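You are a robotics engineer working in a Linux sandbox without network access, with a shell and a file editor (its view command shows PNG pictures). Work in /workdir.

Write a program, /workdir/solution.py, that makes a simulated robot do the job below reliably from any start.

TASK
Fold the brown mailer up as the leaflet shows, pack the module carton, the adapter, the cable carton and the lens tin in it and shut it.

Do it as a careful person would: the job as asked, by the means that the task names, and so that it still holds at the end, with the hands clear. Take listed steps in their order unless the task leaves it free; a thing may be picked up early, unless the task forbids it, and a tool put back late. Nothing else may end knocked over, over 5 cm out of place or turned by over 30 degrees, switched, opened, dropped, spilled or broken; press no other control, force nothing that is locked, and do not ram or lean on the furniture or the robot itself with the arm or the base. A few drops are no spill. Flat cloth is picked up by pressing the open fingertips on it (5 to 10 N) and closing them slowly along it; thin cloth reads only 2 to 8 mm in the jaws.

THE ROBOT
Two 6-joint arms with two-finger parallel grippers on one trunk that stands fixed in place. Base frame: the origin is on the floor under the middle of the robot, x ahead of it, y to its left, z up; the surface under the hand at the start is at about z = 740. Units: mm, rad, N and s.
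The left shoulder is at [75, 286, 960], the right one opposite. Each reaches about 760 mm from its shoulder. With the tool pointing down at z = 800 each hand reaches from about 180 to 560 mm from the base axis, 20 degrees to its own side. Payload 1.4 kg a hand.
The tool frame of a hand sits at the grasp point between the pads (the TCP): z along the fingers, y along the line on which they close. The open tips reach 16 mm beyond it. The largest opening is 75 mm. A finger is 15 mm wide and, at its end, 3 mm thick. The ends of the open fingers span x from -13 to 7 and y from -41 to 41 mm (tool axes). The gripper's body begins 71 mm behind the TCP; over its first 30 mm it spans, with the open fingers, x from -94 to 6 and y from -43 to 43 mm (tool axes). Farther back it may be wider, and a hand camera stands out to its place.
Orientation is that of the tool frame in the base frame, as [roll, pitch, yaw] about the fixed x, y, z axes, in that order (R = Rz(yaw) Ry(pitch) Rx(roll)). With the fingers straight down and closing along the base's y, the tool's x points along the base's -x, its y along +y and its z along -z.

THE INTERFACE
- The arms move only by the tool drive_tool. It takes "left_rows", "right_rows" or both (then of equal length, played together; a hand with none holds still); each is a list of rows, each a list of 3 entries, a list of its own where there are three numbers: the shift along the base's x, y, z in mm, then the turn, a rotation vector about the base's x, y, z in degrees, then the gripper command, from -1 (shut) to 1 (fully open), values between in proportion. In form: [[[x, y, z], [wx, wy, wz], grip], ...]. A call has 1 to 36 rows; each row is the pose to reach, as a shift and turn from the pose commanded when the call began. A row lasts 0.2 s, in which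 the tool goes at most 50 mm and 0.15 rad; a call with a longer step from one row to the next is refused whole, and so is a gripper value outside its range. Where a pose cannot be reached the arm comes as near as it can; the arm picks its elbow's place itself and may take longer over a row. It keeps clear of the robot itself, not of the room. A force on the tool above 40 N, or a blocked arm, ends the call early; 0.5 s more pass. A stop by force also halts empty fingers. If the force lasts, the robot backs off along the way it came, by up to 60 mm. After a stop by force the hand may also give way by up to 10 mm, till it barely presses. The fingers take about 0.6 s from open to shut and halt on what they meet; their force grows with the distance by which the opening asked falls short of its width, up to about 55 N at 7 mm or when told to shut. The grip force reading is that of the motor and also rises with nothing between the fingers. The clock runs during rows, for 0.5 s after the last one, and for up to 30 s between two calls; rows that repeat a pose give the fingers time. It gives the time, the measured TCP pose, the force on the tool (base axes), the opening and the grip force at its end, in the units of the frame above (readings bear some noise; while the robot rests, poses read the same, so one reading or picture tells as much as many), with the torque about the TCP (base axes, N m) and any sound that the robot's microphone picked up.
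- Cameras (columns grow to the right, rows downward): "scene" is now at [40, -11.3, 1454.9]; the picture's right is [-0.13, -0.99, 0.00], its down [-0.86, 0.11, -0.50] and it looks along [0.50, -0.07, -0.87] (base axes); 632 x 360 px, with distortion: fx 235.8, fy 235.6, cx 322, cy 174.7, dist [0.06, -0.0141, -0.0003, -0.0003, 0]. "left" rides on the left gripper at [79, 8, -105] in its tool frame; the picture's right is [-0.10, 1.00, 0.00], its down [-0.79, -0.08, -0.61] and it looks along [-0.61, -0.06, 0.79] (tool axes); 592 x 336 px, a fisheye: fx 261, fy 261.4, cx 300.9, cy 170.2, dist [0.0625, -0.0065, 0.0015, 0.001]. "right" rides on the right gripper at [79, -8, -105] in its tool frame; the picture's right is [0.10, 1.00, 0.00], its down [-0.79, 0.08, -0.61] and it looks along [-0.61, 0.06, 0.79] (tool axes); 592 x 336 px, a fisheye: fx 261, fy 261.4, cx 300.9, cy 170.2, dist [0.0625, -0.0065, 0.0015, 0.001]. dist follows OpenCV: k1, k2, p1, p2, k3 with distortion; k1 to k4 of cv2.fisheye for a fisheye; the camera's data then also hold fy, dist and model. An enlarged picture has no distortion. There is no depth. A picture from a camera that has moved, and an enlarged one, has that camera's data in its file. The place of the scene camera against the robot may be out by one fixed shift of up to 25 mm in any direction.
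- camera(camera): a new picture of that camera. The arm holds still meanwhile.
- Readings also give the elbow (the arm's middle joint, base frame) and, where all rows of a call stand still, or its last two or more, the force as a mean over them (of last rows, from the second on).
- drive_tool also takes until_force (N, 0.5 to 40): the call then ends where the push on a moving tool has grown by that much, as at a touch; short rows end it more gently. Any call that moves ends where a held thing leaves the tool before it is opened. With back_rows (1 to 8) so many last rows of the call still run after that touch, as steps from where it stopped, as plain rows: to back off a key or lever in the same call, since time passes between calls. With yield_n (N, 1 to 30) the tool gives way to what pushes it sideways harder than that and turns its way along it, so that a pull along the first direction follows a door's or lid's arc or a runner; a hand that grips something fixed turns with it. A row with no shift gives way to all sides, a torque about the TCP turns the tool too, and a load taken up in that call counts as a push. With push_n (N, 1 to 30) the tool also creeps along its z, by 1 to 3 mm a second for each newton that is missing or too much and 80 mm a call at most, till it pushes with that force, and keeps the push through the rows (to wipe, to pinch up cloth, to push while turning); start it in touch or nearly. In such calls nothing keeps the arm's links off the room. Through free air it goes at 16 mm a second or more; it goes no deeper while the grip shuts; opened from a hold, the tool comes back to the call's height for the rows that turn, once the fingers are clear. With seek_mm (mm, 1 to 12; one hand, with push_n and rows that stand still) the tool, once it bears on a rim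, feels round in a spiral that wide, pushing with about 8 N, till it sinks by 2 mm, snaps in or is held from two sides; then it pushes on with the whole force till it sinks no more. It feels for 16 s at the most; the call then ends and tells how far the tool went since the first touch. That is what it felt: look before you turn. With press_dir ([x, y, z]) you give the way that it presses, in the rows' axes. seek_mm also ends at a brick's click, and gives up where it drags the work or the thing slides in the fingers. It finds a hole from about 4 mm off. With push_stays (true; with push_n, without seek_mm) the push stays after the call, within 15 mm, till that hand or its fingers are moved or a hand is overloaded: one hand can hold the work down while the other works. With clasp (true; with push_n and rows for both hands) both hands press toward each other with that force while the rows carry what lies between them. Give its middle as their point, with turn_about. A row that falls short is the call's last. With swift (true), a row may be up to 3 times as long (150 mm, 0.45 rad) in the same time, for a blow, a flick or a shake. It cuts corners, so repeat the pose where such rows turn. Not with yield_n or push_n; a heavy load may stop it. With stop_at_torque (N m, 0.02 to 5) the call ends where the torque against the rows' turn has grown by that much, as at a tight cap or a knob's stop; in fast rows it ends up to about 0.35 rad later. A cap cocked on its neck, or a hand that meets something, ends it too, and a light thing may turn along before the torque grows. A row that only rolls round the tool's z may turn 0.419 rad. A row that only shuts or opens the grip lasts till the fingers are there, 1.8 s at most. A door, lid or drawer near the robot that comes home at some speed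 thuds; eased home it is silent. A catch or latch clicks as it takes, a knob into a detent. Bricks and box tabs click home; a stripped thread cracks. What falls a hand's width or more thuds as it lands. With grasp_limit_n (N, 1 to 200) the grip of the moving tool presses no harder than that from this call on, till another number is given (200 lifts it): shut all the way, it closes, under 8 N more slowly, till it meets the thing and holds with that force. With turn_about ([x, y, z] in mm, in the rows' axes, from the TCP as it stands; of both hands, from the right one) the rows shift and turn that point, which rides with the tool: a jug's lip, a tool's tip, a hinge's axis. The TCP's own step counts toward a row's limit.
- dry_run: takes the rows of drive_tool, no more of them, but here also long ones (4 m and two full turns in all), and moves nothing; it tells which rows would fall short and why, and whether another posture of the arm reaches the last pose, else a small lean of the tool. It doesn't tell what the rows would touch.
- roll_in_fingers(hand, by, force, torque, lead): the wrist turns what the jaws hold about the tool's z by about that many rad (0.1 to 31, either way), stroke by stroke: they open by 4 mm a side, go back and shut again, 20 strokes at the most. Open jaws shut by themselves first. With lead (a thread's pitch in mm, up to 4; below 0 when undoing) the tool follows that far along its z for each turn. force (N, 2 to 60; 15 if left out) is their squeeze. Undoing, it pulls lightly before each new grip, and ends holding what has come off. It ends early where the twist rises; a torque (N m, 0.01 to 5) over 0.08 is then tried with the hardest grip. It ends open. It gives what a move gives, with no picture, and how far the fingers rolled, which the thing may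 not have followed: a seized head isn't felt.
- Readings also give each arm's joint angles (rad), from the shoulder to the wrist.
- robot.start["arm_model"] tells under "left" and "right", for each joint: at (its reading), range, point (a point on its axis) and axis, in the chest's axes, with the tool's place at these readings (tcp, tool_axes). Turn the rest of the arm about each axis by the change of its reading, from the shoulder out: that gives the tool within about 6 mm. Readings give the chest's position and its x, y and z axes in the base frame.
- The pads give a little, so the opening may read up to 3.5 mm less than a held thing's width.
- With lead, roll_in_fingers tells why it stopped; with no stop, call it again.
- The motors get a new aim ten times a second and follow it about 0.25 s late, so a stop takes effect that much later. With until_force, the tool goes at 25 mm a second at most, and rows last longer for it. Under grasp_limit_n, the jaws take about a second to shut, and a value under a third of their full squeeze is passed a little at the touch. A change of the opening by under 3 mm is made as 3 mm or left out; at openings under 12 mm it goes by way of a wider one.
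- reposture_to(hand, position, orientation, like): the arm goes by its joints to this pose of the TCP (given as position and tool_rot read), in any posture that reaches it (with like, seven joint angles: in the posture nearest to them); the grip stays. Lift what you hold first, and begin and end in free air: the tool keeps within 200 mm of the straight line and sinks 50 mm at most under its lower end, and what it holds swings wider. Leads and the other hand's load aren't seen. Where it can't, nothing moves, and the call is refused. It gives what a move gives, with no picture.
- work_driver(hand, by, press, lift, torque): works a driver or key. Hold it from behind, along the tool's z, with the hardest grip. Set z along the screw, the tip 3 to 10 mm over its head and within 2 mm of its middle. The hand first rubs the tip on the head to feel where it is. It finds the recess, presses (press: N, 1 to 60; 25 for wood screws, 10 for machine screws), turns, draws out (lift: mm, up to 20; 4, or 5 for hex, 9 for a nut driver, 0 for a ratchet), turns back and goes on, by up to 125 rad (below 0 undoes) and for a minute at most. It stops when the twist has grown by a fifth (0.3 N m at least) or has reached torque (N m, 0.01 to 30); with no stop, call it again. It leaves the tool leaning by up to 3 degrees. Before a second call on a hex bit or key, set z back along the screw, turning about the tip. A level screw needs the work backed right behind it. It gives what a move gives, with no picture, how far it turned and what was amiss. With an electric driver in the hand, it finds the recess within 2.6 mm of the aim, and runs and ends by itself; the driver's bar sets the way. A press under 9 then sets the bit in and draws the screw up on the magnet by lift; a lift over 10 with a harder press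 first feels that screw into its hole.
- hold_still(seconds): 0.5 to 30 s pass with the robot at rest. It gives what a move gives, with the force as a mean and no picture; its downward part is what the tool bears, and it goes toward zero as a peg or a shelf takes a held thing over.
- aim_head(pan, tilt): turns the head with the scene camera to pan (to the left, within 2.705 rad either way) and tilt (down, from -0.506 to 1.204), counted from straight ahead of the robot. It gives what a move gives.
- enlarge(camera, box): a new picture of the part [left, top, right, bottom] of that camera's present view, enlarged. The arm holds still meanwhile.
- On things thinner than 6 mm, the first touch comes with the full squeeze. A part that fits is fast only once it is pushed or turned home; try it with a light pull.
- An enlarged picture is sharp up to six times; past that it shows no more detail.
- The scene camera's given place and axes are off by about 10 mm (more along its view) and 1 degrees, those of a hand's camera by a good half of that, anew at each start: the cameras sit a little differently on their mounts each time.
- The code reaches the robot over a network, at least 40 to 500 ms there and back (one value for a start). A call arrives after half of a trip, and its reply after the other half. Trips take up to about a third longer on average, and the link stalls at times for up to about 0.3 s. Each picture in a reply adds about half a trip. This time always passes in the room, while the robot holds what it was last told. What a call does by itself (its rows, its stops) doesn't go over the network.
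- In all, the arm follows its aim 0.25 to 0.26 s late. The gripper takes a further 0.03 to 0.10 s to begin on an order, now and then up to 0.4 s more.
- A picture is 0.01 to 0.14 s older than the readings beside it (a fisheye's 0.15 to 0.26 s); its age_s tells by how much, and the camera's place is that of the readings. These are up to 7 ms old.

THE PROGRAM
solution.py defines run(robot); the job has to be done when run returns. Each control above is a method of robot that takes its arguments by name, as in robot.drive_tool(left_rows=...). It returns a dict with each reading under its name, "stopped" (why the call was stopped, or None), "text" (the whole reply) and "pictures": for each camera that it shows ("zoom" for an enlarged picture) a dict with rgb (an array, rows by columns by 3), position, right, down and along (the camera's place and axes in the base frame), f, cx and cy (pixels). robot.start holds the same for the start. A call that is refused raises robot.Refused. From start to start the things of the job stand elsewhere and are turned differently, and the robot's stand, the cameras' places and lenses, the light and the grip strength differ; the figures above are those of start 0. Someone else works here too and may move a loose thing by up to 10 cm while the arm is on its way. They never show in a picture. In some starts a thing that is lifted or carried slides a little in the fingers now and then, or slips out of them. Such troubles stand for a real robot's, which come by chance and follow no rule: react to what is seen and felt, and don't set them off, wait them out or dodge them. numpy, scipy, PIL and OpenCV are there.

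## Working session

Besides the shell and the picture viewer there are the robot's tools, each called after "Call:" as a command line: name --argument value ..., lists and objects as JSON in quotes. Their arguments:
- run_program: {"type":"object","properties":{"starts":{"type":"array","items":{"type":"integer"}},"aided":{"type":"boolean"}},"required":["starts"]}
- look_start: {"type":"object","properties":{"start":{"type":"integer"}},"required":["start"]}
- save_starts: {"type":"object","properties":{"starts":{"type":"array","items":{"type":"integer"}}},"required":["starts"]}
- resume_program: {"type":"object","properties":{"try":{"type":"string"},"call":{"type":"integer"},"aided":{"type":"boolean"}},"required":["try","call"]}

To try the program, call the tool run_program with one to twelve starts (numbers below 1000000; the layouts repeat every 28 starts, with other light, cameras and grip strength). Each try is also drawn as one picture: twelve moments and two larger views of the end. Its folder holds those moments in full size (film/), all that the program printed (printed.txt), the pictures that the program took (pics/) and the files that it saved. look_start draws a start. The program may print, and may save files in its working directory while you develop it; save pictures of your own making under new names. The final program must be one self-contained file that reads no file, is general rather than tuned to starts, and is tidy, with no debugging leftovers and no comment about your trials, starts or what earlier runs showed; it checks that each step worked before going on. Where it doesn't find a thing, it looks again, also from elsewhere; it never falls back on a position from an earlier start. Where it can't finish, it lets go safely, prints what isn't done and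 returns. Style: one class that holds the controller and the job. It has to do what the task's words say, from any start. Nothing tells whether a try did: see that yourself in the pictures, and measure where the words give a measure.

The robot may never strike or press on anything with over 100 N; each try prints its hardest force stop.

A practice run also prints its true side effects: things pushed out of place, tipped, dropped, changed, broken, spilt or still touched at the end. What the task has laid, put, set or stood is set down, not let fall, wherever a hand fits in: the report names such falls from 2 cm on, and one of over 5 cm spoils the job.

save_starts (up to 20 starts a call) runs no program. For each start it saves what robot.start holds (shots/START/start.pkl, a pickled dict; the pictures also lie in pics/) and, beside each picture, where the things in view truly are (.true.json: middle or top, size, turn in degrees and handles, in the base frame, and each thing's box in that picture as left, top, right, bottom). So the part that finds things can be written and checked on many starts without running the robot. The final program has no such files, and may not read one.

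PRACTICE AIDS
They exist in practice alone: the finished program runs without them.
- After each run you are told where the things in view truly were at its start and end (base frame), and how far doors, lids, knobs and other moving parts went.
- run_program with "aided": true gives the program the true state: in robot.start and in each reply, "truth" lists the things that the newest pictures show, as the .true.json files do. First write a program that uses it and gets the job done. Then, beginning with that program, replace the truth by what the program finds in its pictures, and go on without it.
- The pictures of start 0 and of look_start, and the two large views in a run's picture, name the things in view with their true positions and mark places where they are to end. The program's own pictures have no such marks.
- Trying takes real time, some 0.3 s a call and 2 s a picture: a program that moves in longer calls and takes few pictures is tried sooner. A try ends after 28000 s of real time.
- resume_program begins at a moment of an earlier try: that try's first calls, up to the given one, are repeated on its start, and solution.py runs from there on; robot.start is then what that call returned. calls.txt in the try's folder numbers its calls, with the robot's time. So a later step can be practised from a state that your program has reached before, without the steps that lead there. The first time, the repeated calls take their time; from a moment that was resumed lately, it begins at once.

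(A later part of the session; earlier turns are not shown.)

```bash
cd /workdir && cat src/b_ctl.py
```

```text
class Packer:
    """The controller of both arms and the job."""

    def __init__(self, robot):
        self.robot = robot
        self.reading = robot.start
        chest = np.array(robot.start["chest position"])
        self.arms = {h: make_arm(robot.start["arm_model"][h], chest) for h in HANDS}
        self.told_mount = {h: invert(self.read_pose(h)) @ make_view(robot.start["pictures"][h]).pose
                           for h in HANDS}
        self.true, self.mount, self.head_fix = dict(self.arms), dict(self.told_mount), np.eye(4)
        self.sightings, self.placings = [], []
        self.box, self.home, self.folds, self.clicks, self.locked = None, None, dict.fromkeys(PANELS, 0), 0, set()
        self.things, self.packed, self.clutter, self.bare, self.edge = {}, [], None, None, None
        self.grip = {h: 1.0 for h in HANDS}
        self.sent, self.owed, self.wanted, self.push, self.lead, self.bias = {}, {}, {}, {}, {}, {}
        for hand in HANDS:
            self.forget_aim(hand)

    # ------------------------------------------------------------ moving

    def read_angles(self, hand):
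        return np.array(self.reading[hand + "_joint angles"])[JOINTS]

    def read_pose(self, hand):
        rotation = Rotation.from_euler("xyz", self.reading[hand + "_tool_rot"]).as_matrix()
        return pose(rotation, self.reading[hand + "_position"]) @ pose(at=(0, 0, TIP))

    def link_angles(self, hand):
        """The readings, less the play by which the upright first joint trails its motor."""
        return self.read_angles(hand) - np.eye(6)[0] * PLAY * self.lead[hand][0] / LAG[0]

    def tip_at(self, hand, angles):
        return forward(self.true[hand], angles + sag(self.true[hand], angles))

    def actual(self, hand):
        """Where the fingertips are, by the calibrated arm."""
        return self.tip_at(hand, self.link_angles(hand))

    def goal(self, hand):
        """Where the fingertips were last sent."""
        return self.tip_at(hand, self.wanted[hand])

    def forget_aim(self, hand):
        self.wanted[hand] = self.read_angles(hand)
        self.sent[hand] = forward(self.arms[hand], self.wanted[hand])
        self.push[hand], self.lead[hand], self.bias[hand] = np.zeros(3), np.zeros(6), np.zeros(6)
        self.owed.pop(hand, None)

    def solve(self, hand, goal, near, margin=0.03, exact=False):
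        """Joint readings at which the fingertips are truly at the goal, or None."""
        angles = inverse(self.true[hand], goal, near, margin)
        if angles is None and not exact:
            angles = nearly(self.true[hand], goal, near, margin)
        return None if angles is None else angles - sag(self.true[hand], angles)

    def plan(self, ways, speed):
        """Rows of (joint angles, push, grip) for each hand, through the ways' stations in step."""
        rows = {h: [] for h in ways}
        state = {h: (self.goal(h), self.push[h], self.grip[h]) for h in ways}
        angles = dict(self.wanted)
        for index in range(max(len(way) for way in ways.values())):
            ends, count = {}, 1
            for hand, way in ways.items():
                station = way[min(index, len(way) - 1)]
                start, push, grip = state[hand]
                ends[hand] = (station.get("pose", start), np.array(station.get("push", push), float),
                              station.get("grip", grip))
                shift, spin = gap_between(start, ends[hand][0])
                need = (np.linalg.norm(shift) + 2 * np.linalg.norm(ends[hand][1] - push)) / speed
                need = max(need, np.linalg.norm(spin) / min(0.11, 0.012 * speed),
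                           station.get("rows", 3 * abs(ends[hand][2] - grip) / 2))
                count = max(count, int(np.ceil(need - 1e-6)))
            for hand in ways:
                (start, push, grip), (end, end_push, end_grip) = state[hand], ends[hand]
                for share in np.arange(1, count + 1) / count:
                    angles[hand] = self.solve(hand, blend(start, end, share), angles[hand])
                    if angles[hand] is None:
                        raise Trouble(f"the {hand} hand cannot reach {np.round(end[:3, 3])}")
                    rows[hand].append((angles[hand], push + (end_push - push) * share,
                                       grip + (end_grip - grip) * share))
                state[hand] = ends[hand]
        return rows

    def reaches(self, hand, *goals):
        """Whether the hand can go through these poses."""
        try:
            self.plan({hand: [dict(pose=goal) for goal in goals]}, 60)
        except Trouble:
            return False
        return True

    def posture(self, hand, goal, margin=0.08, exact=True):
        """Joint readings for a pose anywhere about the table, or None."""
        arm = self.true[hand]
        wrist = carry(goal, (-44, 0, -183)) - arm.points[0]
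        seed = np.array([np.arctan2(wrist[1], wrist[0]) * arm.axes[0, 2], 0.9, 1.4, 0.8, 1.57, 0])
        twist = invert(forward(arm, seed)) @ goal
        seed[5] = np.arctan2(twist[1, 0] - twist[0, 1], twist[0, 0] + twist[1, 1]) * (arm.axes[5] @ arm.tip[:3, 2])
        return self.solve(hand, goal, np.clip(seed, *arm.limits.T), margin, exact)

    def route(self, hand, goal, heights=None):
        """Stations that lead to a pose by turning all joints evenly, over whatever is in the way."""
        here, start, end = self.goal(hand), self.wanted[hand], self.posture(hand, goal, 0.03, False)
        if end is None:
            raise Trouble(f"the {hand} hand cannot reach {np.round(goal[:3, 3])}")
        count = 2 + int(max(np.linalg.norm(gap_between(here, goal)[0]) / 30, np.abs(end - start).max() / 0.11))
        postures = np.linspace(start, end, count + 1)[1:-1]
        plain = [self.tip_at(hand, angles) for angles in postures]
        way = [raised(place, z - place[2, 3]) for place, z in zip(plain, np.linspace(here[2, 3], goal[2, 3], count + 1)[1:])]
        if heights is not None:
            lifts = maximum_filter1d([max(0, 8 - headroom(heights, place, OPENING, True)) for place in way], 3)
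            way = [raised(place, lift) for place, lift in zip(way, lifts)]
        way = [place if self.solve(hand, place, angles, 0.05, True) is not None else spare
               for place, spare, angles in zip(way, plain, postures)]
        return [dict(pose=place) for place in way + [goal]]

    def command(self, hand, angles, push):
        """The pose to ask for: it leads the joints' friction and winds them up for the push."""
        arm = self.arms[hand]
        change = angles - self.wanted[hand]
        self.lead[hand] = np.clip(self.lead[hand] + 3 * change, -LAG, LAG)
        self.bias[hand] = self.bias[hand] * np.exp(-np.abs(change).max() / 0.8)
        self.wanted[hand], self.push[hand] = angles, push
        wind_up = jacobian(arm, angles)[1][:3].T @ push / 1000 / STIFFNESS
        asked = np.clip(angles + self.lead[hand] + self.bias[hand] + wind_up,
                        arm.limits[:, 0] + 0.015, arm.limits[:, 1] - 0.015)
        return forward(arm, asked)

    def move(self, speed=30.0, squeeze=None, **ways):
        """Leads hands through stations, at `speed` mm a row. A station is a dict that may give
        a pose, a push (N, base axes) to exert there, a grip and a least number of rows."""
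        rows = self.plan(ways, speed)
        self.send([{h: (self.command(h, angles, push), grip) for h, (angles, push, grip) in zip(ways, step)}
                   for step in zip(*rows.values())], squeeze)

    def send(self, steps, squeeze):
        """Plays steps, each of which gives some hands a pose to ask for and a grip. Card that
        springs from between the fingers stops the arms, and a jolt may make a pressing arm slack:
        they then go on from where they are."""
        for _ in range(len(steps) + 8):
            rows, last = [], dict(self.sent)
            for index, step in enumerate({**self.owed, **step} for step in steps):
                gaps = [gap_between(last[h], end) for h, (end, _) in step.items()]
                count = 1 + int(max(max(np.linalg.norm(a) / 46, np.linalg.norm(b) / 0.14) for a, b in gaps))
                rows += [(index, {h: (blend(last[h], end, (k + 1) / count), grip)
                                  for h, (end, grip) in step.items()}) for k in range(count)]
                last.update({h: end for h, (end, _) in step.items()})
            self.drive([row for _, row in rows[:36]], squeeze)
            stopped, done = self.reading["stopped"], 36
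            if "left the tool" in str(stopped):
                done = int(re.search(r"in row (\d+)", stopped).group(1)) - 1
            elif stopped or "out of reach" in self.reading["text"]:
                break
            self.owed = {h: (self.sent[h], self.grip[h]) for h in HANDS if stopped or self.slack(h)}
            self.sent.update({h: forward(self.arms[h], self.read_angles(h)) for h in self.owed})
            if self.owed and not stopped: self.note('SLACK', list(self.owed))
            if done >= len(rows):
                return
            steps = steps[rows[done][0]:]
        for hand in HANDS:
            self.forget_aim(hand)
        raise Trouble("a move was cut short: " + self.reading["text"].splitlines()[-1])

    def slack(self, hand):
        """Whether an arm exerts no force though its command lies far from where it is."""
        lag = np.linalg.norm(gap_between(self.read_pose(hand), self.sent[hand])[0])
        return np.linalg.norm(self.push[hand]) > 9 and lag > 25 and np.linalg.norm(self.reading[hand + "_force"]) < 3

    def drive(self, rows, squeeze):
        back, tables = pose(at=(0, 0, -TIP)), {"grasp_limit_n": squeeze} if squeeze else {}
        for hand in rows[0]:
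            origin = self.sent[hand] @ back
            gaps = [(*gap_between(origin, row[hand][0] @ back), row[hand][1]) for row in rows]
            tables[hand + "_rows"] = [[shift.tolist(), np.degrees(spin).tolist(), float(np.clip(grip, -1, 1))]
                                      for shift, spin, grip in gaps]
            self.sent[hand], self.grip[hand] = rows[-1][hand]
        self.reading = self.robot.drive_tool(**tables)
        self.clicks += "click" in self.reading["text"]

    def settle(self, hand, within=1.2):
        """Trims the command of a free hand, for the moves to come too, till it is where it was sent."""
        for _ in range(4):
            if np.linalg.norm(gap_between(self.actual(hand), self.goal(hand))[0]) < within:
                return
            error = np.clip(self.wanted[hand] - self.link_angles(hand), -0.02, 0.02)
            self.bias[hand] = self.bias[hand] + 0.8 * error
            self.lead[hand] = np.clip(self.lead[hand] + 3 * error, -LAG, LAG)
            self.move(**{hand: [dict(rows=2)]})

    def park(self, *hands, ahead=250):
        """Lifts the hands and takes them out of the head camera's way."""
        ways = {}
        for hand in hands or HANDS:
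            aside = pose(aim((0, 0, -1), (-1, 0, 0)), (ahead, -SIDE[hand] * (650 - ahead), TABLE + 220))
            if np.linalg.norm(gap_between(self.goal(hand), aside)[0]) > 10:
                ways[hand] = [dict(station, push=(0, 0, 0)) for station in self.route(hand, aside, self.heights())]
        if ways:
            self.move(speed=45, **ways)
        for hand in ways:
            if np.linalg.norm(gap_between(self.actual(hand), self.goal(hand))[0]) > 14:
                self.note('ASTRAY', hand, gap_between(self.actual(hand), self.goal(hand))[0])
                tool = backed(self.sent[hand], TIP)
                self.reading = self.robot.reposture_to(
                    hand=hand, position=tool[:3, 3].tolist(), like=self.reading[hand + "_joint angles"],
                    orientation=Rotation.from_matrix(tool[:3, :3]).as_euler("xyz").tolist())

    # ------------------------------------------------------------ looking

    def look(self, camera="scene"):
        view = make_view(self.robot.camera(camera=camera)["pictures"][camera])
        if camera == "scene":
            self.scene = view
            return view._replace(pose=view.pose @ self.head_fix)
        return view._replace(pose=self.actual(camera) @ self.mount[camera])

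    def zoom(self, points):
        """An enlarged head picture that holds the points."""
        pixels = project(self.scene, points, self.scene.pose @ self.head_fix)
        height, width = self.scene.rgb.shape[:2]
        middle = (pixels.min(0) + pixels.max(0)) / 2
        half = np.array([width, height]) / 2 * np.clip((np.ptp(pixels, axis=0) / (width, height)).max(), 1 / 6, 1)
        middle = np.clip(middle, half, (width, height) - half)
        box = [int(round(edge)) for edge in np.r_[middle - half, middle + half]]
        view = make_view(self.robot.enlarge(camera="scene", box=box)["pictures"]["zoom"])
        return view._replace(pose=view.pose @ self.head_fix)

    def search_blank(self):
        """The flat blank's rough pose, by matching its shape anywhere on the table."""
        step, corner, half = 4.0, (-100, -800), 75
        kind = card_map(top_view(self.look(), corner, (1300, 1600), step, TABLE))
        best = (0, None)
        for yaw in range(0, 360, 3):
            corners = carry(pose(rot_z(yaw)), np.c_[OUTLINE, 0 * OUTLINE[:, 0]])
            shape = np.zeros((2 * half + 1,) * 2, np.float32)
            cv2.fillPoly(shape, [np.int32(np.round(corners[:, 1::-1] / step)) + half], 1)
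            area = shape.sum()
            shape = 2 * shape - cv2.dilate(shape, np.ones((11, 11)))
            score = cv2.matchTemplate(np.maximum(kind, 0), shape, cv2.TM_CCORR) / area
            cell = np.array(np.unravel_index(score.argmax(), score.shape))
            if score.max() > best[0]:
                at = (cell + half) * step + corner
                best = (score.max(), pose(rot_z(yaw), (*at, TABLE + CARD / 2)))
        return best[1] if best[0] > 0.55 else None

    def inspect(self, loose):
        """Measures where the mailer stands and how far the loose panels are folded."""
        _, rough = match_shadow(self.look(), self.box, self.folds, range(-40, 41, 5), 130)
        change = invert(self.box) @ rough
        moved = np.linalg.norm(change[:2, 3]) > 9 or abs(heading(change)) > 6
        starts, corners = [self.box, rough][:1 + moved], []
        for box in starts:
            poses = panel_poses(box, self.folds)
            corners += [carry(poses[name], panel.corners) for name, panel in PANELS.items()]
        view = self.zoom(np.vstack([np.vstack(corners) + (margin, margin, 0) for margin in (-35, 35)]))
        score, self.box, self.folds = max((fit_mailer(view, box, self.folds, loose) for box in starts),
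                                          key=lambda fit: fit[0])
        self.note('inspect', round(score), 'moved' * int(moved), self.box[:2, 3], heading(self.box), ' '.join(f"{short(n)}={self.folds[n]:.0f}/{self.robot.known.get(short(n), -99):.0f}" for n in loose))

    def around_blank(self, margin=25):
        rim = OUTLINE + margin * unit(OUTLINE - (0, 60))
        return carry(self.box, np.c_[rim, 0 * rim[:, 0]])

    def calibrate(self, stations):
        """Finds the arms' errors and the cameras' seats from views of the flat blank."""
        head = self.zoom(self.around_blank(45))
        head_seen = locate_camera(head, self.box)
        if head_seen is None:
            raise Trouble("the flat mailer cannot be made out")
        self.box = head.pose @ invert(head_seen[0]) @ self.box if self.placings else self.box
        self.box = level(self.box)
        head_seen = invert(self.box) @ locate_camera(head, self.box)[0]
        self.placings.append(self.box)
        middle, shots = carry(self.box, (0, 60, 0)), []
        frame = pose(rot_z(-90), (np.clip(middle[0] - 60, 400, 440), 0.5 * middle[1], TABLE))
        for inward, ahead, spin, u, v, w in stations:
            goals = {h: frame @ pose(tilt(h, inward, ahead, spin), (SIDE[h] * u, v, w)) for h in HANDS}
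            ways = {h: [dict(pose=goal, grip=1), dict(rows=2)] for h, goal in goals.items() if self.reaches(h, goal)}
            if ways:
                self.move(**ways)
            shots += [(h, self.link_angles(h), self.look(h)) for h in ways]
        earlier = list(self.sightings)
        for search in (True, False):
            self.sightings = list(earlier)
            for hand, angles, view in shots:
                found = locate_camera(view._replace(pose=self.tip_at(hand, angles) @ self.mount[hand]), self.box, search)
                if found is not None:
                    weight = np.linalg.inv(np.linalg.cholesky(found[1] / 2 + np.diag([0.3] * 3 + [0.001] * 3) ** 2))
                    self.sightings.append((hand, angles, len(self.placings) - 1, invert(found[0]) @ self.box, weight))
            if min(sum(seen[0] == h for seen in self.sightings) for h in HANDS) < 4:
                raise Trouble("the hands' cameras do not see the flat mailer")
            self.fit_calibration()
        self.head_fix = self.head_fix @ invert(head.pose) @ self.box @ head_seen

    def fit_calibration(self):
        own = np.r_[[0.008] * 3, [0.04] * 3, 12, 4, 5, 0.005, 0.015, 0.005, 4, 4, 9, [0.007] * 3]
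        spread = np.r_[own, own, [30, 30, 0.05] * len(self.placings)]
        sagged = [angles + sag(self.true[hand], angles) for hand, angles, *_ in self.sightings]

        def unpack(x):
            errors = dict(zip(HANDS, x[:36].reshape(2, 18)))
            return ({h: corrected(self.arms[h], errors[h]) for h in HANDS},
                    {h: self.told_mount[h] @ nudge(errors[h][12:]) for h in HANDS},
                    [blank @ nudge([u, v, 0, 0, 0, yaw]) for blank, (u, v, yaw) in zip(self.placings, x[36:].reshape(-1, 3))])

        def misfit(x):
            (arms, mounts, blanks), parts = unpack(x), [x / spread]
            for (hand, _, placing, seen, weight), angles in zip(self.sightings, sagged):
                error = seen @ invert(blanks[placing]) @ forward(arms[hand], angles) @ mounts[hand]
                parts.append(weight @ np.r_[error[:3, 3], cv2.Rodrigues(error[:3, :3])[0].ravel()])
            return np.concatenate(parts)

        start = least_squares(misfit, 0 * spread, x_scale=spread, max_nfev=4).x
        fit = least_squares(misfit, start, x_scale=spread, loss="soft_l1", f_scale=2, ftol=1e-3)
        self.true, self.mount, self.placings = unpack(fit.x)
        self.box = self.placings[-1]
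        self.note('calibration', len(self.sightings), fit.fun[len(spread):].std(), np.degrees(fit.x[3:6]), np.degrees(fit.x[21:24]), self.box[:2, 3], heading(self.box))

    def get_ready(self):
        self.park()
        for pan, tilt in [(0, 1.0), (0.4, 0.9), (-0.4, 0.9)]:
            self.reading = self.robot.aim_head(pan=pan, tilt=tilt)
            self.box = self.search_blank()
            if self.box is not None:
                return self.calibrate(SURVEY)
        raise Trouble("the flat mailer is not in sight")
```

```bash
cd /workdir && cat src/c_fold.py
```

```text
    # ------------------------------------------------------------ working on the mailer

    def at(self, rotation, point, part=(0, 0, 0), push=None, **more):
        """A station in the mailer's frame that brings a part of the hand to a point."""
        if push is not None:
            more["push"] = self.box[:3, :3] @ push
        return dict(pose=self.box @ pose(rotation, np.subtract(point, rotation @ part)), **more)

    def on_arc(self, rotation, crease, degrees, radius, part=(0, 0, 0), inward=0, onward=0, **more):
        """A station on a panel's outer face, pushing toward the crease and on round it."""
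        along, normal = swung(crease, degrees)
        return self.at(rotation, crease.origin + radius * along - CARD / 2 * normal, part,
                       onward * normal - inward * along, **more)

    def where(self, hand, part=(0, 0, 0)):
        return carry(invert(self.box) @ self.actual(hand), part)

    def fold_felt(self, hand, crease, part=(0, 0, 0)):
        """How far a panel is folded whose outer face the hand bears on."""
        arm = self.where(hand, part) - crease.origin
        out, up = arm @ crease.out, arm @ crease.up
        return (np.degrees(np.arctan2(up, out) + CARD / 2 / np.hypot(up, out)) + 90) % 360 - 90

    def go(self, hand, speed, *stations):
        self.move(speed=speed, **{hand: stations})

    def come(self, hand, first, *more):
        """Brings a free hand to a station over all that is in the way, and then through further ones."""
        way = self.route(hand, first["pose"], self.heights())
        self.go(hand, 35, *[{**first, **station, "rows": 1} for station in way], *more)

    def wait(self, seconds):
        self.reading = self.robot.hold_still(seconds=seconds)

    def hold(self, hand, rotation, point, force=14, top=0.0):
        """Presses the card to the table, or a thing of that height to the card."""
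        point = np.array([*point, 3.5 + top])
        self.go(hand, 30, self.at(rotation, point + 45 * UP, grip=-1), self.at(rotation, point + 10 * UP))
        self.go(hand, 6, self.at(rotation, point), dict(push=-force * UP))
        if abs(self.where(hand)[2] - top) > 9:
            raise Trouble(f"the {hand} hand does not rest on the mailer")

    def hold_floor(self, hand):
        s, rotation = SIDE[hand], tilt(hand, 20, 27)
        self.come(hand, self.at(rotation, (s * 70, -30, 120), grip=-1), self.at(rotation, (s * 22, -5, 70)))
        self.hold(hand, rotation, (s * 22, -5))

    def hold_wall(self, hand):
        """Sets the slightly open fingers astride a side wall and presses it down."""
        s, rotation, grip = SIDE[hand], tilt(hand, 55, 3), grip_for(11)
        upper = pad_tip(rotation, grip, UP)
        self.come(hand, self.at(rotation, (s * 150, -15, 105), grip=grip), self.at(rotation, (s * 106, -8, 64), upper))
        self.settle(hand, 2)
        self.go(hand, 4, self.at(rotation, (s * 92, -8, 64), upper))
        self.go(hand, 4, self.at(rotation, (s * 92, -8, 59), upper, (0, 0, -3)))
        self.go(hand, 6, dict(push=self.box[:3, :3] @ (-2 * s, 0, -14)))
        if self.where(hand, upper)[2] < 50:
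            raise Trouble(f"the {hand} hand has missed the wall")

    def let_go(self, hand, height=75):
        self.go(hand, 10, dict(push=(0, 0, 0)), dict(pose=raised(self.goal(hand), height)))

    def step_aside(self, hand):
        self.go(hand, 30, self.at(tilt(hand, 30, 15), (SIDE[hand] * 190, -20, 110), push=(0, 0, 0)))

    def pinch(self, hand, *stations):
        self.go(hand, 8, *stations, dict(rows=2))
        if not 0.8 < self.reading[hand + "_finger_gap"] < 7:
            raise Trouble(f"the {hand} hand has missed the card")

    def lift_edge(self, hand, rotation, part, crease, radius, force, lifting):
        """Sets a finger on the table beside a flat panel, pushes it against the panel's edge
        and lifts that by friction, through the given stations."""
        def reach():
            arm = self.where(hand, part) - crease.origin
            return np.hypot(arm @ crease.out, arm @ crease.up)

        out = np.array(crease.out, float)
        edge = crease.origin + radius * out - UP
        for more in (0, 1, -1):
            beside = edge + 11 * out
            self.go(hand, 30, self.at(rotation, beside + 45 * UP, part, (0, 0, 0)), self.at(rotation, beside + 10 * UP, part))
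            self.go(hand, 4, self.at(rotation, beside, part, -(3 + more) * UP), self.at(rotation, edge, part, -2 * out - 2.5 * UP),
                    self.at(rotation, edge, part, -(force + more) * out - 1.5 * UP))
            before = reach()
            self.tell('edge', [hand])
            self.go(hand, 6, *lifting)
            self.tell(f'lifted {radius:.0f} {before:.1f} {reach():.1f}', [])
            if reach() > min(before, radius) - 8:
                return
        raise Trouble(f"the card slips off the {hand} hand")

    def press_fold(self, hand, crease, degrees, part=(0, 0, 0)):
        """Bears on a panel until it is folded that far, and gives the crease time to set."""
        normal = self.box[:3, :3] @ swung(crease, degrees)[1]
        for _ in range(5):
            short = degrees - self.fold_felt(hand, crease, part)
            if short < 3 or self.push[hand] @ normal > 12:
                break
            self.go(hand, 3, dict(push=self.push[hand] + normal * min(0.16 * short, 2.5)))
        self.wait(6)
        self.tell(f'pressed {self.fold_felt(hand, crease, part):.0f} {self.push[hand] @ normal:.1f}', [])

    # ------------------------------------------------------------ the front and back walls

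    def crease_front_wall(self):
        """Tips the floor up about the back crease, takes the front wall by its faces and keeps
        it upright while the floor comes down again. Ends with the fingers astride the wall."""
        hinge, facing = Crease(np.array([68, 56.5, 0]), (0, -1, 0), UP), (1, 0, 0)
        holding, rotation, grip = lean(40, -100, (-1, 0, 0)), lean(7, 0, facing), grip_for(66)
        part = pad_tip(rotation, grip, (0, -1, 0))
        self.come("left", self.at(holding, (-60, 80, 90), grip=-1))
        self.hold("left", holding, (-50, 90), 18)
        self.come("right", self.at(rotation, (68, -130, 70), part, grip=grip))

        def tipped(degrees, radius, inward, onward):
            leaning = lean(np.interp(degrees, (24, 47, 70, 90), (7, 20, 20, 0)), 0, facing)
            opening = grip_for(np.interp(degrees, (35, 60), (66, 38)))
            return self.on_arc(leaning, hinge, degrees, radius, pad_tip(leaning, opening, (0, -1, 0)),
                               inward, onward, grip=opening)

        def astride(floor, wall, **more):
            point = hinge.origin + 113 * swung(hinge, floor)[0] + 33 * swung(hinge, wall)[0]
            return self.at(lean(90 - wall, 0, facing), point, **more)

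        self.lift_edge("right", rotation, part, hinge, 170.3, 6, [tipped(3, 170, 6, 0.5), tipped(12, 170, 6, 1), tipped(24, 169, 5.5, 1.5)])
        self.go("right", 9, tipped(35, 168, 4, 1.5), tipped(47, 166, 2.5, 1.2))
        self.tell('47', [])
        self.go("right", 9, tipped(60, 160, 0.8, 1.2), tipped(78, 146, 0.5, 1.2))
        self.tell('up', ['right'])
        self.folds["back wall"] = 35
        self.pinch("right", astride(77, 81, grip=-1, rows=5))
        self.wait(3)
        self.go("right", 10, astride(55, 70, push=(0, 0, 0)))
        self.let_go("left", 25)
        self.go("left", 30, self.at(lean(40, -90, (-1, 0, 0)), (-205, 88, 60)))
        self.go("right", 10, astride(30, 76, push=-UP), astride(12, 83))
        self.go("right", 8, astride(0, 90, push=-3 * UP))
        self.folds["front wall"] = 45
        self.tell('upright', ['right'])

    def raise_front_wall(self):
        front, holding = Crease(np.array([68, -56.5, 0]), (0, -1, 0), UP), lean(38, -85)
        rotation = lean(10, 0, (1, 0, 0))
        part = pad_tip(rotation, 0, (0, -1, 0))
        fresh = self.folds["front wall"] < 35
        if fresh:
            self.crease_front_wall()
            self.go("left", 30, self.at(holding, (-205, 12, 85)))
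        else:
            self.come("left", self.at(holding, (-205, 12, 85), grip=-1))
        self.go("left", 30, self.at(holding, (-60, 12, 80)))
        self.hold("left", holding, (-50, 12))
        if fresh:
            self.go("right", 8, self.on_arc(rotation, front, 88, 36, part, 0, 1, grip=0, rows=4))
        else:
            start = self.folds["front wall"]
            self.come("right", self.at(rotation, (68, -70 - 57 * np.cos(np.radians(start)), 85), part, grip=0))
            self.go("right", 8, self.at(rotation, (68, -70 - 57 * np.cos(np.radians(start)), 32), part),
                    self.on_arc(rotation, front, max(start, 75), 45, part, 0, 1.5))
        self.go("right", 5, *[self.on_arc(rotation, front, degrees, 44, part, 0, force)
                              for degrees, force in [(90, 2.5), (105, 3), (125, 4), (150, 5)]])
        self.press_fold("right", front, 152, part)
        self.go("right", 8, *[self.on_arc(rotation, front, degrees, radius, part)
                              for degrees, radius in [(125, 46), (100, 48), (70, 55), (65, 85)]])
        self.folds["front wall"] = 85
        self.let_go("left")

    def raise_back_wall(self):
        """Hooks a finger under the lid, which stands off the table by now, and swings it over."""
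        def hooked(degrees, radius, u, slope, bearing, force=0.0):
            return self.on_arc(lean(slope, bearing), Crease(np.array([u, 56.5, 0]), (0, 1, 0), UP),
                               degrees, radius, onward=force)

        self.come("left", self.at(lean(45, -80), (-125, -15, 75), grip=-1))
        self.hold("left", lean(45, -80), (-125, -15))
        start = self.folds["back wall"]
        swing = [(25, 190, 56, 58, 62), (42, 188, 56, 58, 68, 0.3), (60, 184, 56, 58, 78, 0.7),
                 (85, 182, 56, 55, 90, 1.2), (108, 175, 50, 45, 90, 1.5)]
        swing = swing[max(0, sum(station[0] < start - 6 for station in swing) - 1):]
        degrees, radius, _, slope, bearing = swing[0][:5]
        self.come("right", dict(hooked(degrees + 5, radius, 185, slope, bearing), grip=-1))
        self.go("right", 12, hooked(degrees, radius, 110, slope, bearing), hooked(*swing[0][:5]))
        self.tell('hook', ['right'])
        self.go("right", 10, *[hooked(*station) for station in swing[1:]])
        self.go("right", 10, hooked(118, 110, 20, 35, 90, 2.5), hooked(135, 100, 10, 35, 90, 3),
                hooked(146, 75, 10, 35, 90, 4.5), hooked(150, 46, 10, 35, 90, 7))
        self.press_fold("right", Crease(np.array([10, 56.5, 0]), (0, 1, 0), UP), 150)
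        self.go("right", 10, hooked(125, 50, 10, 35, 90), hooked(100, 60, 20, 35, 90), hooked(70, 70, 40, 35, 90),
                self.at(lean(35, 80), (190, 100, 70)))
        self.folds["back wall"] = 85
        self.let_go("left")

    # ------------------------------------------------------------ the ears

    def fold_ears(self, hand):
        s, back, front = SIDE[hand], f"{hand} back ear", f"{hand} front ear"
        self.hold_floor(OTHER[hand])

        def behind(ear, degrees, radius, off, rotation, force):
            along, normal = swung(ear, degrees)
            return self.at(rotation, ear.origin + radius * along - off * normal, push=force * normal)

        if self.folds[back] < 68:
            ear = Crease(np.array([s * 95, 56.5, 11]), (s, 0, 0), (0, -1, 0))
            self.come(hand, self.at(tilt(hand, 48, 5), (s * 190, 80, 70), grip=-1),
                      self.at(tilt(hand, 48, 0), (s * 175, 92, 25)), self.at(tilt(hand, 48, 0), (s * 136, 90, 12)))
            self.go(hand, 9, *[behind(ear, degrees, radius, off, tilt(hand, *angles), force)
                               for degrees, radius, off, angles, force in [
                (-10, 41, 6.5, (48, 0, 0), 0.8), (20, 41, 6.5, (48, 0, 0), 0.8), (55, 40, 5.5, (46, 12, 0), 0.8),
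                (90, 39, 4.5, (45, 28, 0), 0.8), (120, 39, 5.5, (35, 38, 20), 0.8), (143, 39, 6.5, (25, 42, 20), 1.5),
                (154, 39, 6.5, (22, 42, 20), 1.5)]])
            self.wait(3)
            self.go(hand, 15, self.at(tilt(hand, 30, 35, 10), (s * 72, 2, 25), push=(0, 0, 0)),
                    self.at(tilt(hand, 30, 30, 10), (s * 85, -10, 75)))
            self.folds[back] = 82
            self.tell('back ear', [])
        if self.folds[front] < 68:
            ear = Crease(np.array([s * 95, -56.5, 11]), (s, 0, 0), (0, 1, 0))
            self.come(hand, self.at(tilt(hand, 40, 20, 90), (s * 140, -88, 80), grip=-1),
                      self.at(tilt(hand, 44, 20, 90), (s * 136, -86, 12)))
            self.go(hand, 9, *[behind(ear, degrees, radius, off, tilt(hand, 45, ahead, 90), 0.8)
                               for degrees, radius, off, ahead in [(-10, 41, 4.5, 20), (20, 41, 4.5, 20), (55, 40, 5.5, 15),
                                                                   (90, 39, 5.5, 8), (120, 39, 5.5, 2), (150, 39, 5.5, 0)]])
            self.wait(3)
            self.go(hand, 12, self.at(tilt(hand, 35, 5, 90), (s * 70, -14, 35), push=(0, 0, 0)),
                    self.at(tilt(hand, 35, 10, 90), (s * 85, -14, 85)))
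            self.folds[front] = 82
            self.tell('front ear', [])
        self.step_aside(hand)
        self.let_go(OTHER[hand])

    def square_walls(self, hand):
        """Pushes the front and back walls upright; the ears, standing on the floor, keep them so."""
        s, rotation = SIDE[hand], tilt(hand, 25, 10, 90)
        self.come(hand, self.at(rotation, (s * 75, -88, 85), grip=-1), self.at(rotation, (s * 70, -82, 42)))
        self.go(hand, 6, self.at(rotation, (s * 70, -60, 42), push=(0, 1.5, 0)))
        self.go(hand, 12, self.at(rotation, (s * 70, -80, 42), push=(0, 0, 0)), self.at(rotation, (s * 100, -80, 90)))
        rotation = lean(40, s * 90)
        self.go(hand, 30, self.at(tilt(hand, 35, 10, 30), (s * 190, 0, 80)), self.at(rotation, (s * 180, 100, 45)),
                self.at(rotation, (s * 80, 95, 42)))
        self.go(hand, 6, self.at(rotation, (s * 70, 66, 42), push=(0, -1.5, 0)))
        self.go(hand, 12, self.at(rotation, (s * 80, 92, 42), push=(0, 0, 0)))
        self.go(hand, 30, self.at(rotation, (s * 190, 95, 50)))
        self.tell('squared', [])

    # ------------------------------------------------------------ the rolled side walls

    def crease_inner_wall(self, hand):
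        """Pushes on the inner wall's edge and swings it up about the wall's top."""
        s, radius = SIDE[hand], 64.5
        out, plumb = np.array([s, 0, 0]), tilt(hand, -1, -2, -2)
        crease = Crease(np.array([s * 156.2, -30, 0]), out, UP)

        def on_edge(degrees, share=1.0):
            along, normal = swung(crease, degrees)
            push = 1.8 * min(1, 0.15 + degrees / 45) * normal - np.interp(degrees, (20, 50), (7, 5.5)) * along
            point = crease.origin + radius * along + 3 * np.cos(np.radians(min(degrees, 90))) * out
            return self.at(tilt(hand, -1, -2, np.interp(degrees, (50, 100), (-2, -62))), point, push=share * push)

        self.come(hand, self.at(plumb, (s * 240, -30, 75), grip=-1))
        self.lift_edge(hand, plumb, (0, 0, 0), crease, radius + 3, 8, list(map(on_edge, (12, 25, 38, 50))))
        self.go(hand, 7, *map(on_edge, (63, 76, 89, 102, 115, 128)))
        self.wait(3)
        self.go(hand, 10, on_edge(110, 0.8), on_edge(93, 0.6), on_edge(75, 0.3))
        self.go(hand, 12, self.at(plumb, crease.origin + (radius + 25) * swung(crease, 75)[0], push=(0, 0, 0)))
        self.folds[f"{hand} wall top"], self.folds[f"{hand} inner wall"] = 68, 0
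        self.tell('creased', [])

    def crease_outer_wall(self, hand):
        """Takes the raised inner wall by its faces and lifts the outer wall with it."""
        s = SIDE[hand]
        crease = Crease(np.array([s * 98.2, -26, 0]), (s, 0, 0), UP)
        outer = self.folds[f"{hand} outer wall"]
        inner = outer + self.folds[f"{hand} wall top"] + self.folds[f"{hand} inner wall"]

        def on_wall(outer, inner, distance, ahead=20, **more):
            point = crease.origin + 58 * swung(crease, outer)[0] + distance * swung(crease, inner)[0]
            return self.at(tilt(hand, 90 - inner, ahead), point, **more)

        self.go(hand, 12, on_wall(outer, inner, 80, 18, grip=0.2), on_wall(outer, inner, 38, 18))
        self.pinch(hand, dict(grip=-1, rows=4))
        self.go(hand, 8, *[on_wall(outer, inner, 38, push=1.5 * swung(crease, outer)[1])
                           for outer, inner in [(15, 78), (40, 88), (72, 98)]])
        self.wait(2)
        self.go(hand, 12, on_wall(45, 95, 40, push=(0, 0, 0)), dict(grip=0.3, rows=3),
                self.at(tilt(hand, 10, 20), (s * 140, -26, 122)))
        self.folds[f"{hand} outer wall"] = 38
        self.tell('carried', [])

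    def astride_wall(self, hand, u, w, inward, gap, across=0.0, down=0.0):
        s, rotation, grip = SIDE[hand], tilt(hand, inward, 18), grip_for(gap)
        return self.at(rotation, (s * u, -26, w), pad_tip(rotation, grip, (s, 0, 0)), (-s * across, 0, -down),
                       grip=grip, rows=3)

    def cage_wall(self, hand):
        """One finger pushes the outer wall up while the other rolls the inner wall down."""
        self.go(hand, 20, self.astride_wall(hand, 215, 95, 35, 48), self.astride_wall(hand, 200, 38, 44, 48))
        for station in [(160, 36, 44, 48, 0.7, 0), (125, 39, 44, 48, 1.2, 0), (102, 47, 40, 48, 1.4, 0),
                        (101.5, 35, 30, 48, 1.2, 1), (101, 26, 12, 40, 1, 1.5), (101, 14, 3, 38, 0.5, 2.5),
                        (101, 5, -2, 36, 0, 3), (101, 4, -3, 27, 0, 1.5), (101, 4, -3, 19, 0, 1)]:
            self.go(hand, 6, self.astride_wall(hand, *station), dict(rows=1))
        self.tell('caged', [hand])
        self.mark('caged_' + hand)

    def lock_wall(self, hand):
        """Squeezes the inner wall's foot over its slots till the tabs click in."""
        s = SIDE[hand]
        self.go(hand, 6, self.astride_wall(hand, 102, 4, -6, 13, 0, 1), dict(rows=1))
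        self.tell(f'cage {self.reading[hand + "_finger_gap"]} {self.reading[hand + "_gripper_force"]}', [hand])
        self.move(speed=6, squeeze=16, **{hand: [self.astride_wall(hand, 100.5, 2.5, -9, 8, 0, 4), dict(rows=4)]})
        self.tell(f'squeeze {self.reading[hand + "_finger_gap"]} {self.reading[hand + "_gripper_force"]}', [hand])
        self.move(speed=12, squeeze=200, **{hand: [dict(grip=grip_for(23), rows=3), self.astride_wall(hand, 106, 6, -2, 23),
                                                   self.astride_wall(hand, 106, 80, 0, 23)]})
        rotation = tilt(hand, 5, 15)
        self.go(hand, 12, self.at(rotation, (s * 93, -10, 80), grip=-1))
        self.go(hand, 5, self.at(rotation, (s * 93, -10, 60)), dict(push=-10 * UP))
        self.tell('seat', [hand])
        self.let_go(hand, 45)
        self.folds.update({f"{hand} {name}": 90 for name in ("outer wall", "wall top", "inner wall", "front ear", "back ear")})

    def roll_wall(self, hand):
        self.hold_floor(OTHER[hand])
        outer = self.folds[f"{hand} outer wall"]
        inner = self.folds[f"{hand} wall top"] + self.folds[f"{hand} inner wall"]
        if not self.locked:
            self.square_walls(hand)
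        if outer < 25 and inner < 45:
            self.crease_inner_wall(hand)
        else:
            self.come(hand, self.at(tilt(hand, 22, 18), (SIDE[hand] * 190, -26, 130), grip=0.2))
        if outer < 25:
            self.crease_outer_wall(hand)
        clicks = self.clicks
        self.cage_wall(hand)
        self.lock_wall(hand)
        if self.clicks > clicks:
            self.locked.add(hand)
            self.folds.update({"front wall": 89, "back wall": 89})
        self.step_aside(hand)
        self.let_go(OTHER[hand])

    # ------------------------------------------------------------ the lid

    def fold_wing(self, hand):
        s, holder = SIDE[hand], OTHER[hand]
        body = self.things["adapter" if holder == "left" else "lens tin"]
        u, v, _ = carry(invert(self.box), body.place[:3, 3])
        u += 12 * (holder == "left")
        rotation = tilt(holder, 12, 24) if holder == "left" else tilt(holder, 4, 32)
        self.come(holder, self.at(rotation, (u - s * 15, v - 25, 125), grip=-1))
        self.hold(holder, rotation, (u, v + 3), top=body.size[2])
        crease = Crease(np.array([s * 87.3, 56, 108]), (s, 0, 0), (0, -1, 0))
        self.come(hand, self.at(tilt(hand, 50, 5), (s * 200, 30, 120), grip=-1),
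                  self.at(tilt(hand, 55, -2), (s * 175, 85, 112)), self.at(tilt(hand, 55, -2), (s * 125, 80, 108)))
        for degrees, angles, force in [(0, (55, -2, 0), 1.5), (20, (55, -2, 0), 2.5), (50, (55, 2, 0), 2.5),
                                       (90, (55, 20, 0), 2.5), (130, (50, 45, 20), 2.5), (150, (47, 54, 40), 2.5),
                                       (172, (45, 58, 50), 2.5), (176, (45, 58, 50), 4)]:
            rotation = tilt(hand, *angles)
            self.go(hand, 8, self.on_arc(rotation, crease, degrees, 37, tip_corner(rotation, swung(crease, degrees)[1]), -0.4, force))
        self.wait(3)
        self.go(hand, 12, self.at(tilt(hand, 40, 45, 30), (s * 64, 0, 108), push=(0, 0, 0)),
                self.at(tilt(hand, 40, 30, 10), (s * 110, -25, 115)))
        self.folds[f"{hand} wing"] = 95
        self.step_aside(hand)
        self.go(holder, 10, dict(push=(0, 0, 0)), dict(pose=backed(self.goal(holder), 70)))

    def fold_tuck(self):
        """Takes the tuck flap by its faces and bends it forward."""
        def on_tuck(ahead, lid, tuck, distance, **more):
            return self.at(tilt("right", 0, ahead, 90), on_lid(lid, tuck, distance)[0] + (28, 0, 0), **more)

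        lid, tuck = self.folds["lid"], self.folds["tuck"]
        self.come("right", self.at(tilt("right", 10, 45, 60), (60, -30, 200), grip=0.8), on_tuck(30 + tuck, lid, tuck, 64))
        self.go("right", 12, on_tuck(25 + tuck, lid, tuck, 14))
        self.pinch("right", on_tuck(25 + tuck, 0, 25 + tuck, 12, grip=-1, rows=5))
        self.go("right", 10, on_tuck(55, -3, 58, 12), on_tuck(85, -6, 91, 12))
        self.wait(3)
        self.go("right", 10, on_tuck(50, 4, 46, 12))
        self.go("right", 12, dict(grip=-0.3, rows=3), on_tuck(50, 4, 46, 70))
        self.folds.update(lid=7, tuck=43)
        self.go("right", 30, self.at(tilt("right", 10, 45, 60), (140, -60, 200)))

    def swing_lid(self):
        """The near finger keeps the tuck flap bent in while the far one brings the lid down."""
        aside, ahead = np.array([10, 0, 0]), np.array([0, 1, 0])

        def on_tuck(lid, tuck, distance, slope, gap, onward=0.0, along_push=0.0, outside=1.5):
            point, along, normal = on_lid(lid, tuck, distance, outside)
            rotation, grip = tilt("right", 0, slope, 90), grip_for(gap)
            part = pad_tip(rotation, grip, -ahead) * (1 + 3 / gap * (lid + tuck < 90 + slope))
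            return self.at(rotation, point + aside, part, onward * normal + along_push * along, grip=grip)

        def far(grip):
            return pad_tip(tilt("right", 0, 0, 90), grip, ahead)

        def on_top(lid, slope, back, down, gap=47):
            borne = np.clip((lid - self.folds["lid"] - 8) / 28, 0, 1)
            return self.at(tilt("right", 0, slope, 90), on_lid(lid, 0, -46, 1.5)[0] + aside, far(grip_for(gap)),
                           (0, back + 1.5 * (1 - borne), -down * borne), grip=grip_for(gap), rows=4)

        def felt():
            return self.fold_felt("right", Crease(np.array([0, 57.5, 58.2]), UP, -ahead), far(self.grip["right"]))

        lid, tuck = self.folds["lid"], self.folds["tuck"]
        slope = np.interp(lid, (7, 40), (25, 15))
        self.come("right", on_tuck(lid, tuck, 60, slope + 5, 66, outside=45))
        self.go("right", 15, on_tuck(lid, tuck, 41, slope, 66, outside=12))
        self.settle("right", 1.5)
        self.go("right", 7, on_tuck(lid, tuck, 41, slope, 66, 0.3))
        for station in [(12, 65, 41, 22, 66, 1.8, -0.3), (25, 80, 41, 20, 66, 2.6, -0.3), (40, 88, 41, 15, 62, 2.7)]:
            if station[0] > lid or station[0] == 40:
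                self.go("right", 7, on_tuck(max(min(lid, 48), station[0]), *station[1:]))
        self.tell('near', ['right'])
        for station in [(48, 7, 2, 1.5, 53), (55, 14, 1.5, 2.5, 50), (62, 21, 1.5, 3.5), (68, 21, 1.2, 4.5)]:
            self.go("right", 5, on_top(*station))
            self.settle("right", 2.5)
            self.tell(f'both {felt():.0f}', ['right'])
        for force in (5, 6.5, 8):
            if felt() > 70:
                break
            self.go("right", 5, on_top(72, 17, 0.8, force))
        self.tell(f'entered {felt():.0f}', ['right'])
        if felt() > 67:
            self.go("right", 5, on_top(76, 12, -0.5, 5), on_top(82, 4, -0.5, 6), on_top(90, -4, 0, 8))
            self.wait(5)
        self.tell(f'pressed {felt():.0f}', [])
        self.folds.update(lid=min(90, felt()), tuck=90)
        self.let_go("right", 60)

    def inspect_lid(self):
        """From above a half open lid looks like a shut one, so a hand looks from the side as well."""
        self.inspect({"lid": (-20, 95), "tuck": (0, 110)})
        self.come("right", self.at(tilt("right", 42, 10), (250, -45, 130), grip=1), dict(rows=2))
        lid = rough_lid(self.look("right"), self.box, self.folds)
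        self.note('side view', lid)
        self.park()
        if abs(lid - self.folds["lid"]) > 12:
            self.folds["lid"] = lid
            self.inspect({"lid": (lid - 10, lid + 5), "tuck": (0, 110)})

    def shut_lid(self):
        self.hold_wall("left")
        if self.folds["tuck"] < 30:
            self.fold_tuck()
            self.inspect({"lid": (-20, 40), "tuck": (0, 90)})
        if self.folds["tuck"] >= 30:
            self.swing_lid()
        self.let_go("left", 40)
```

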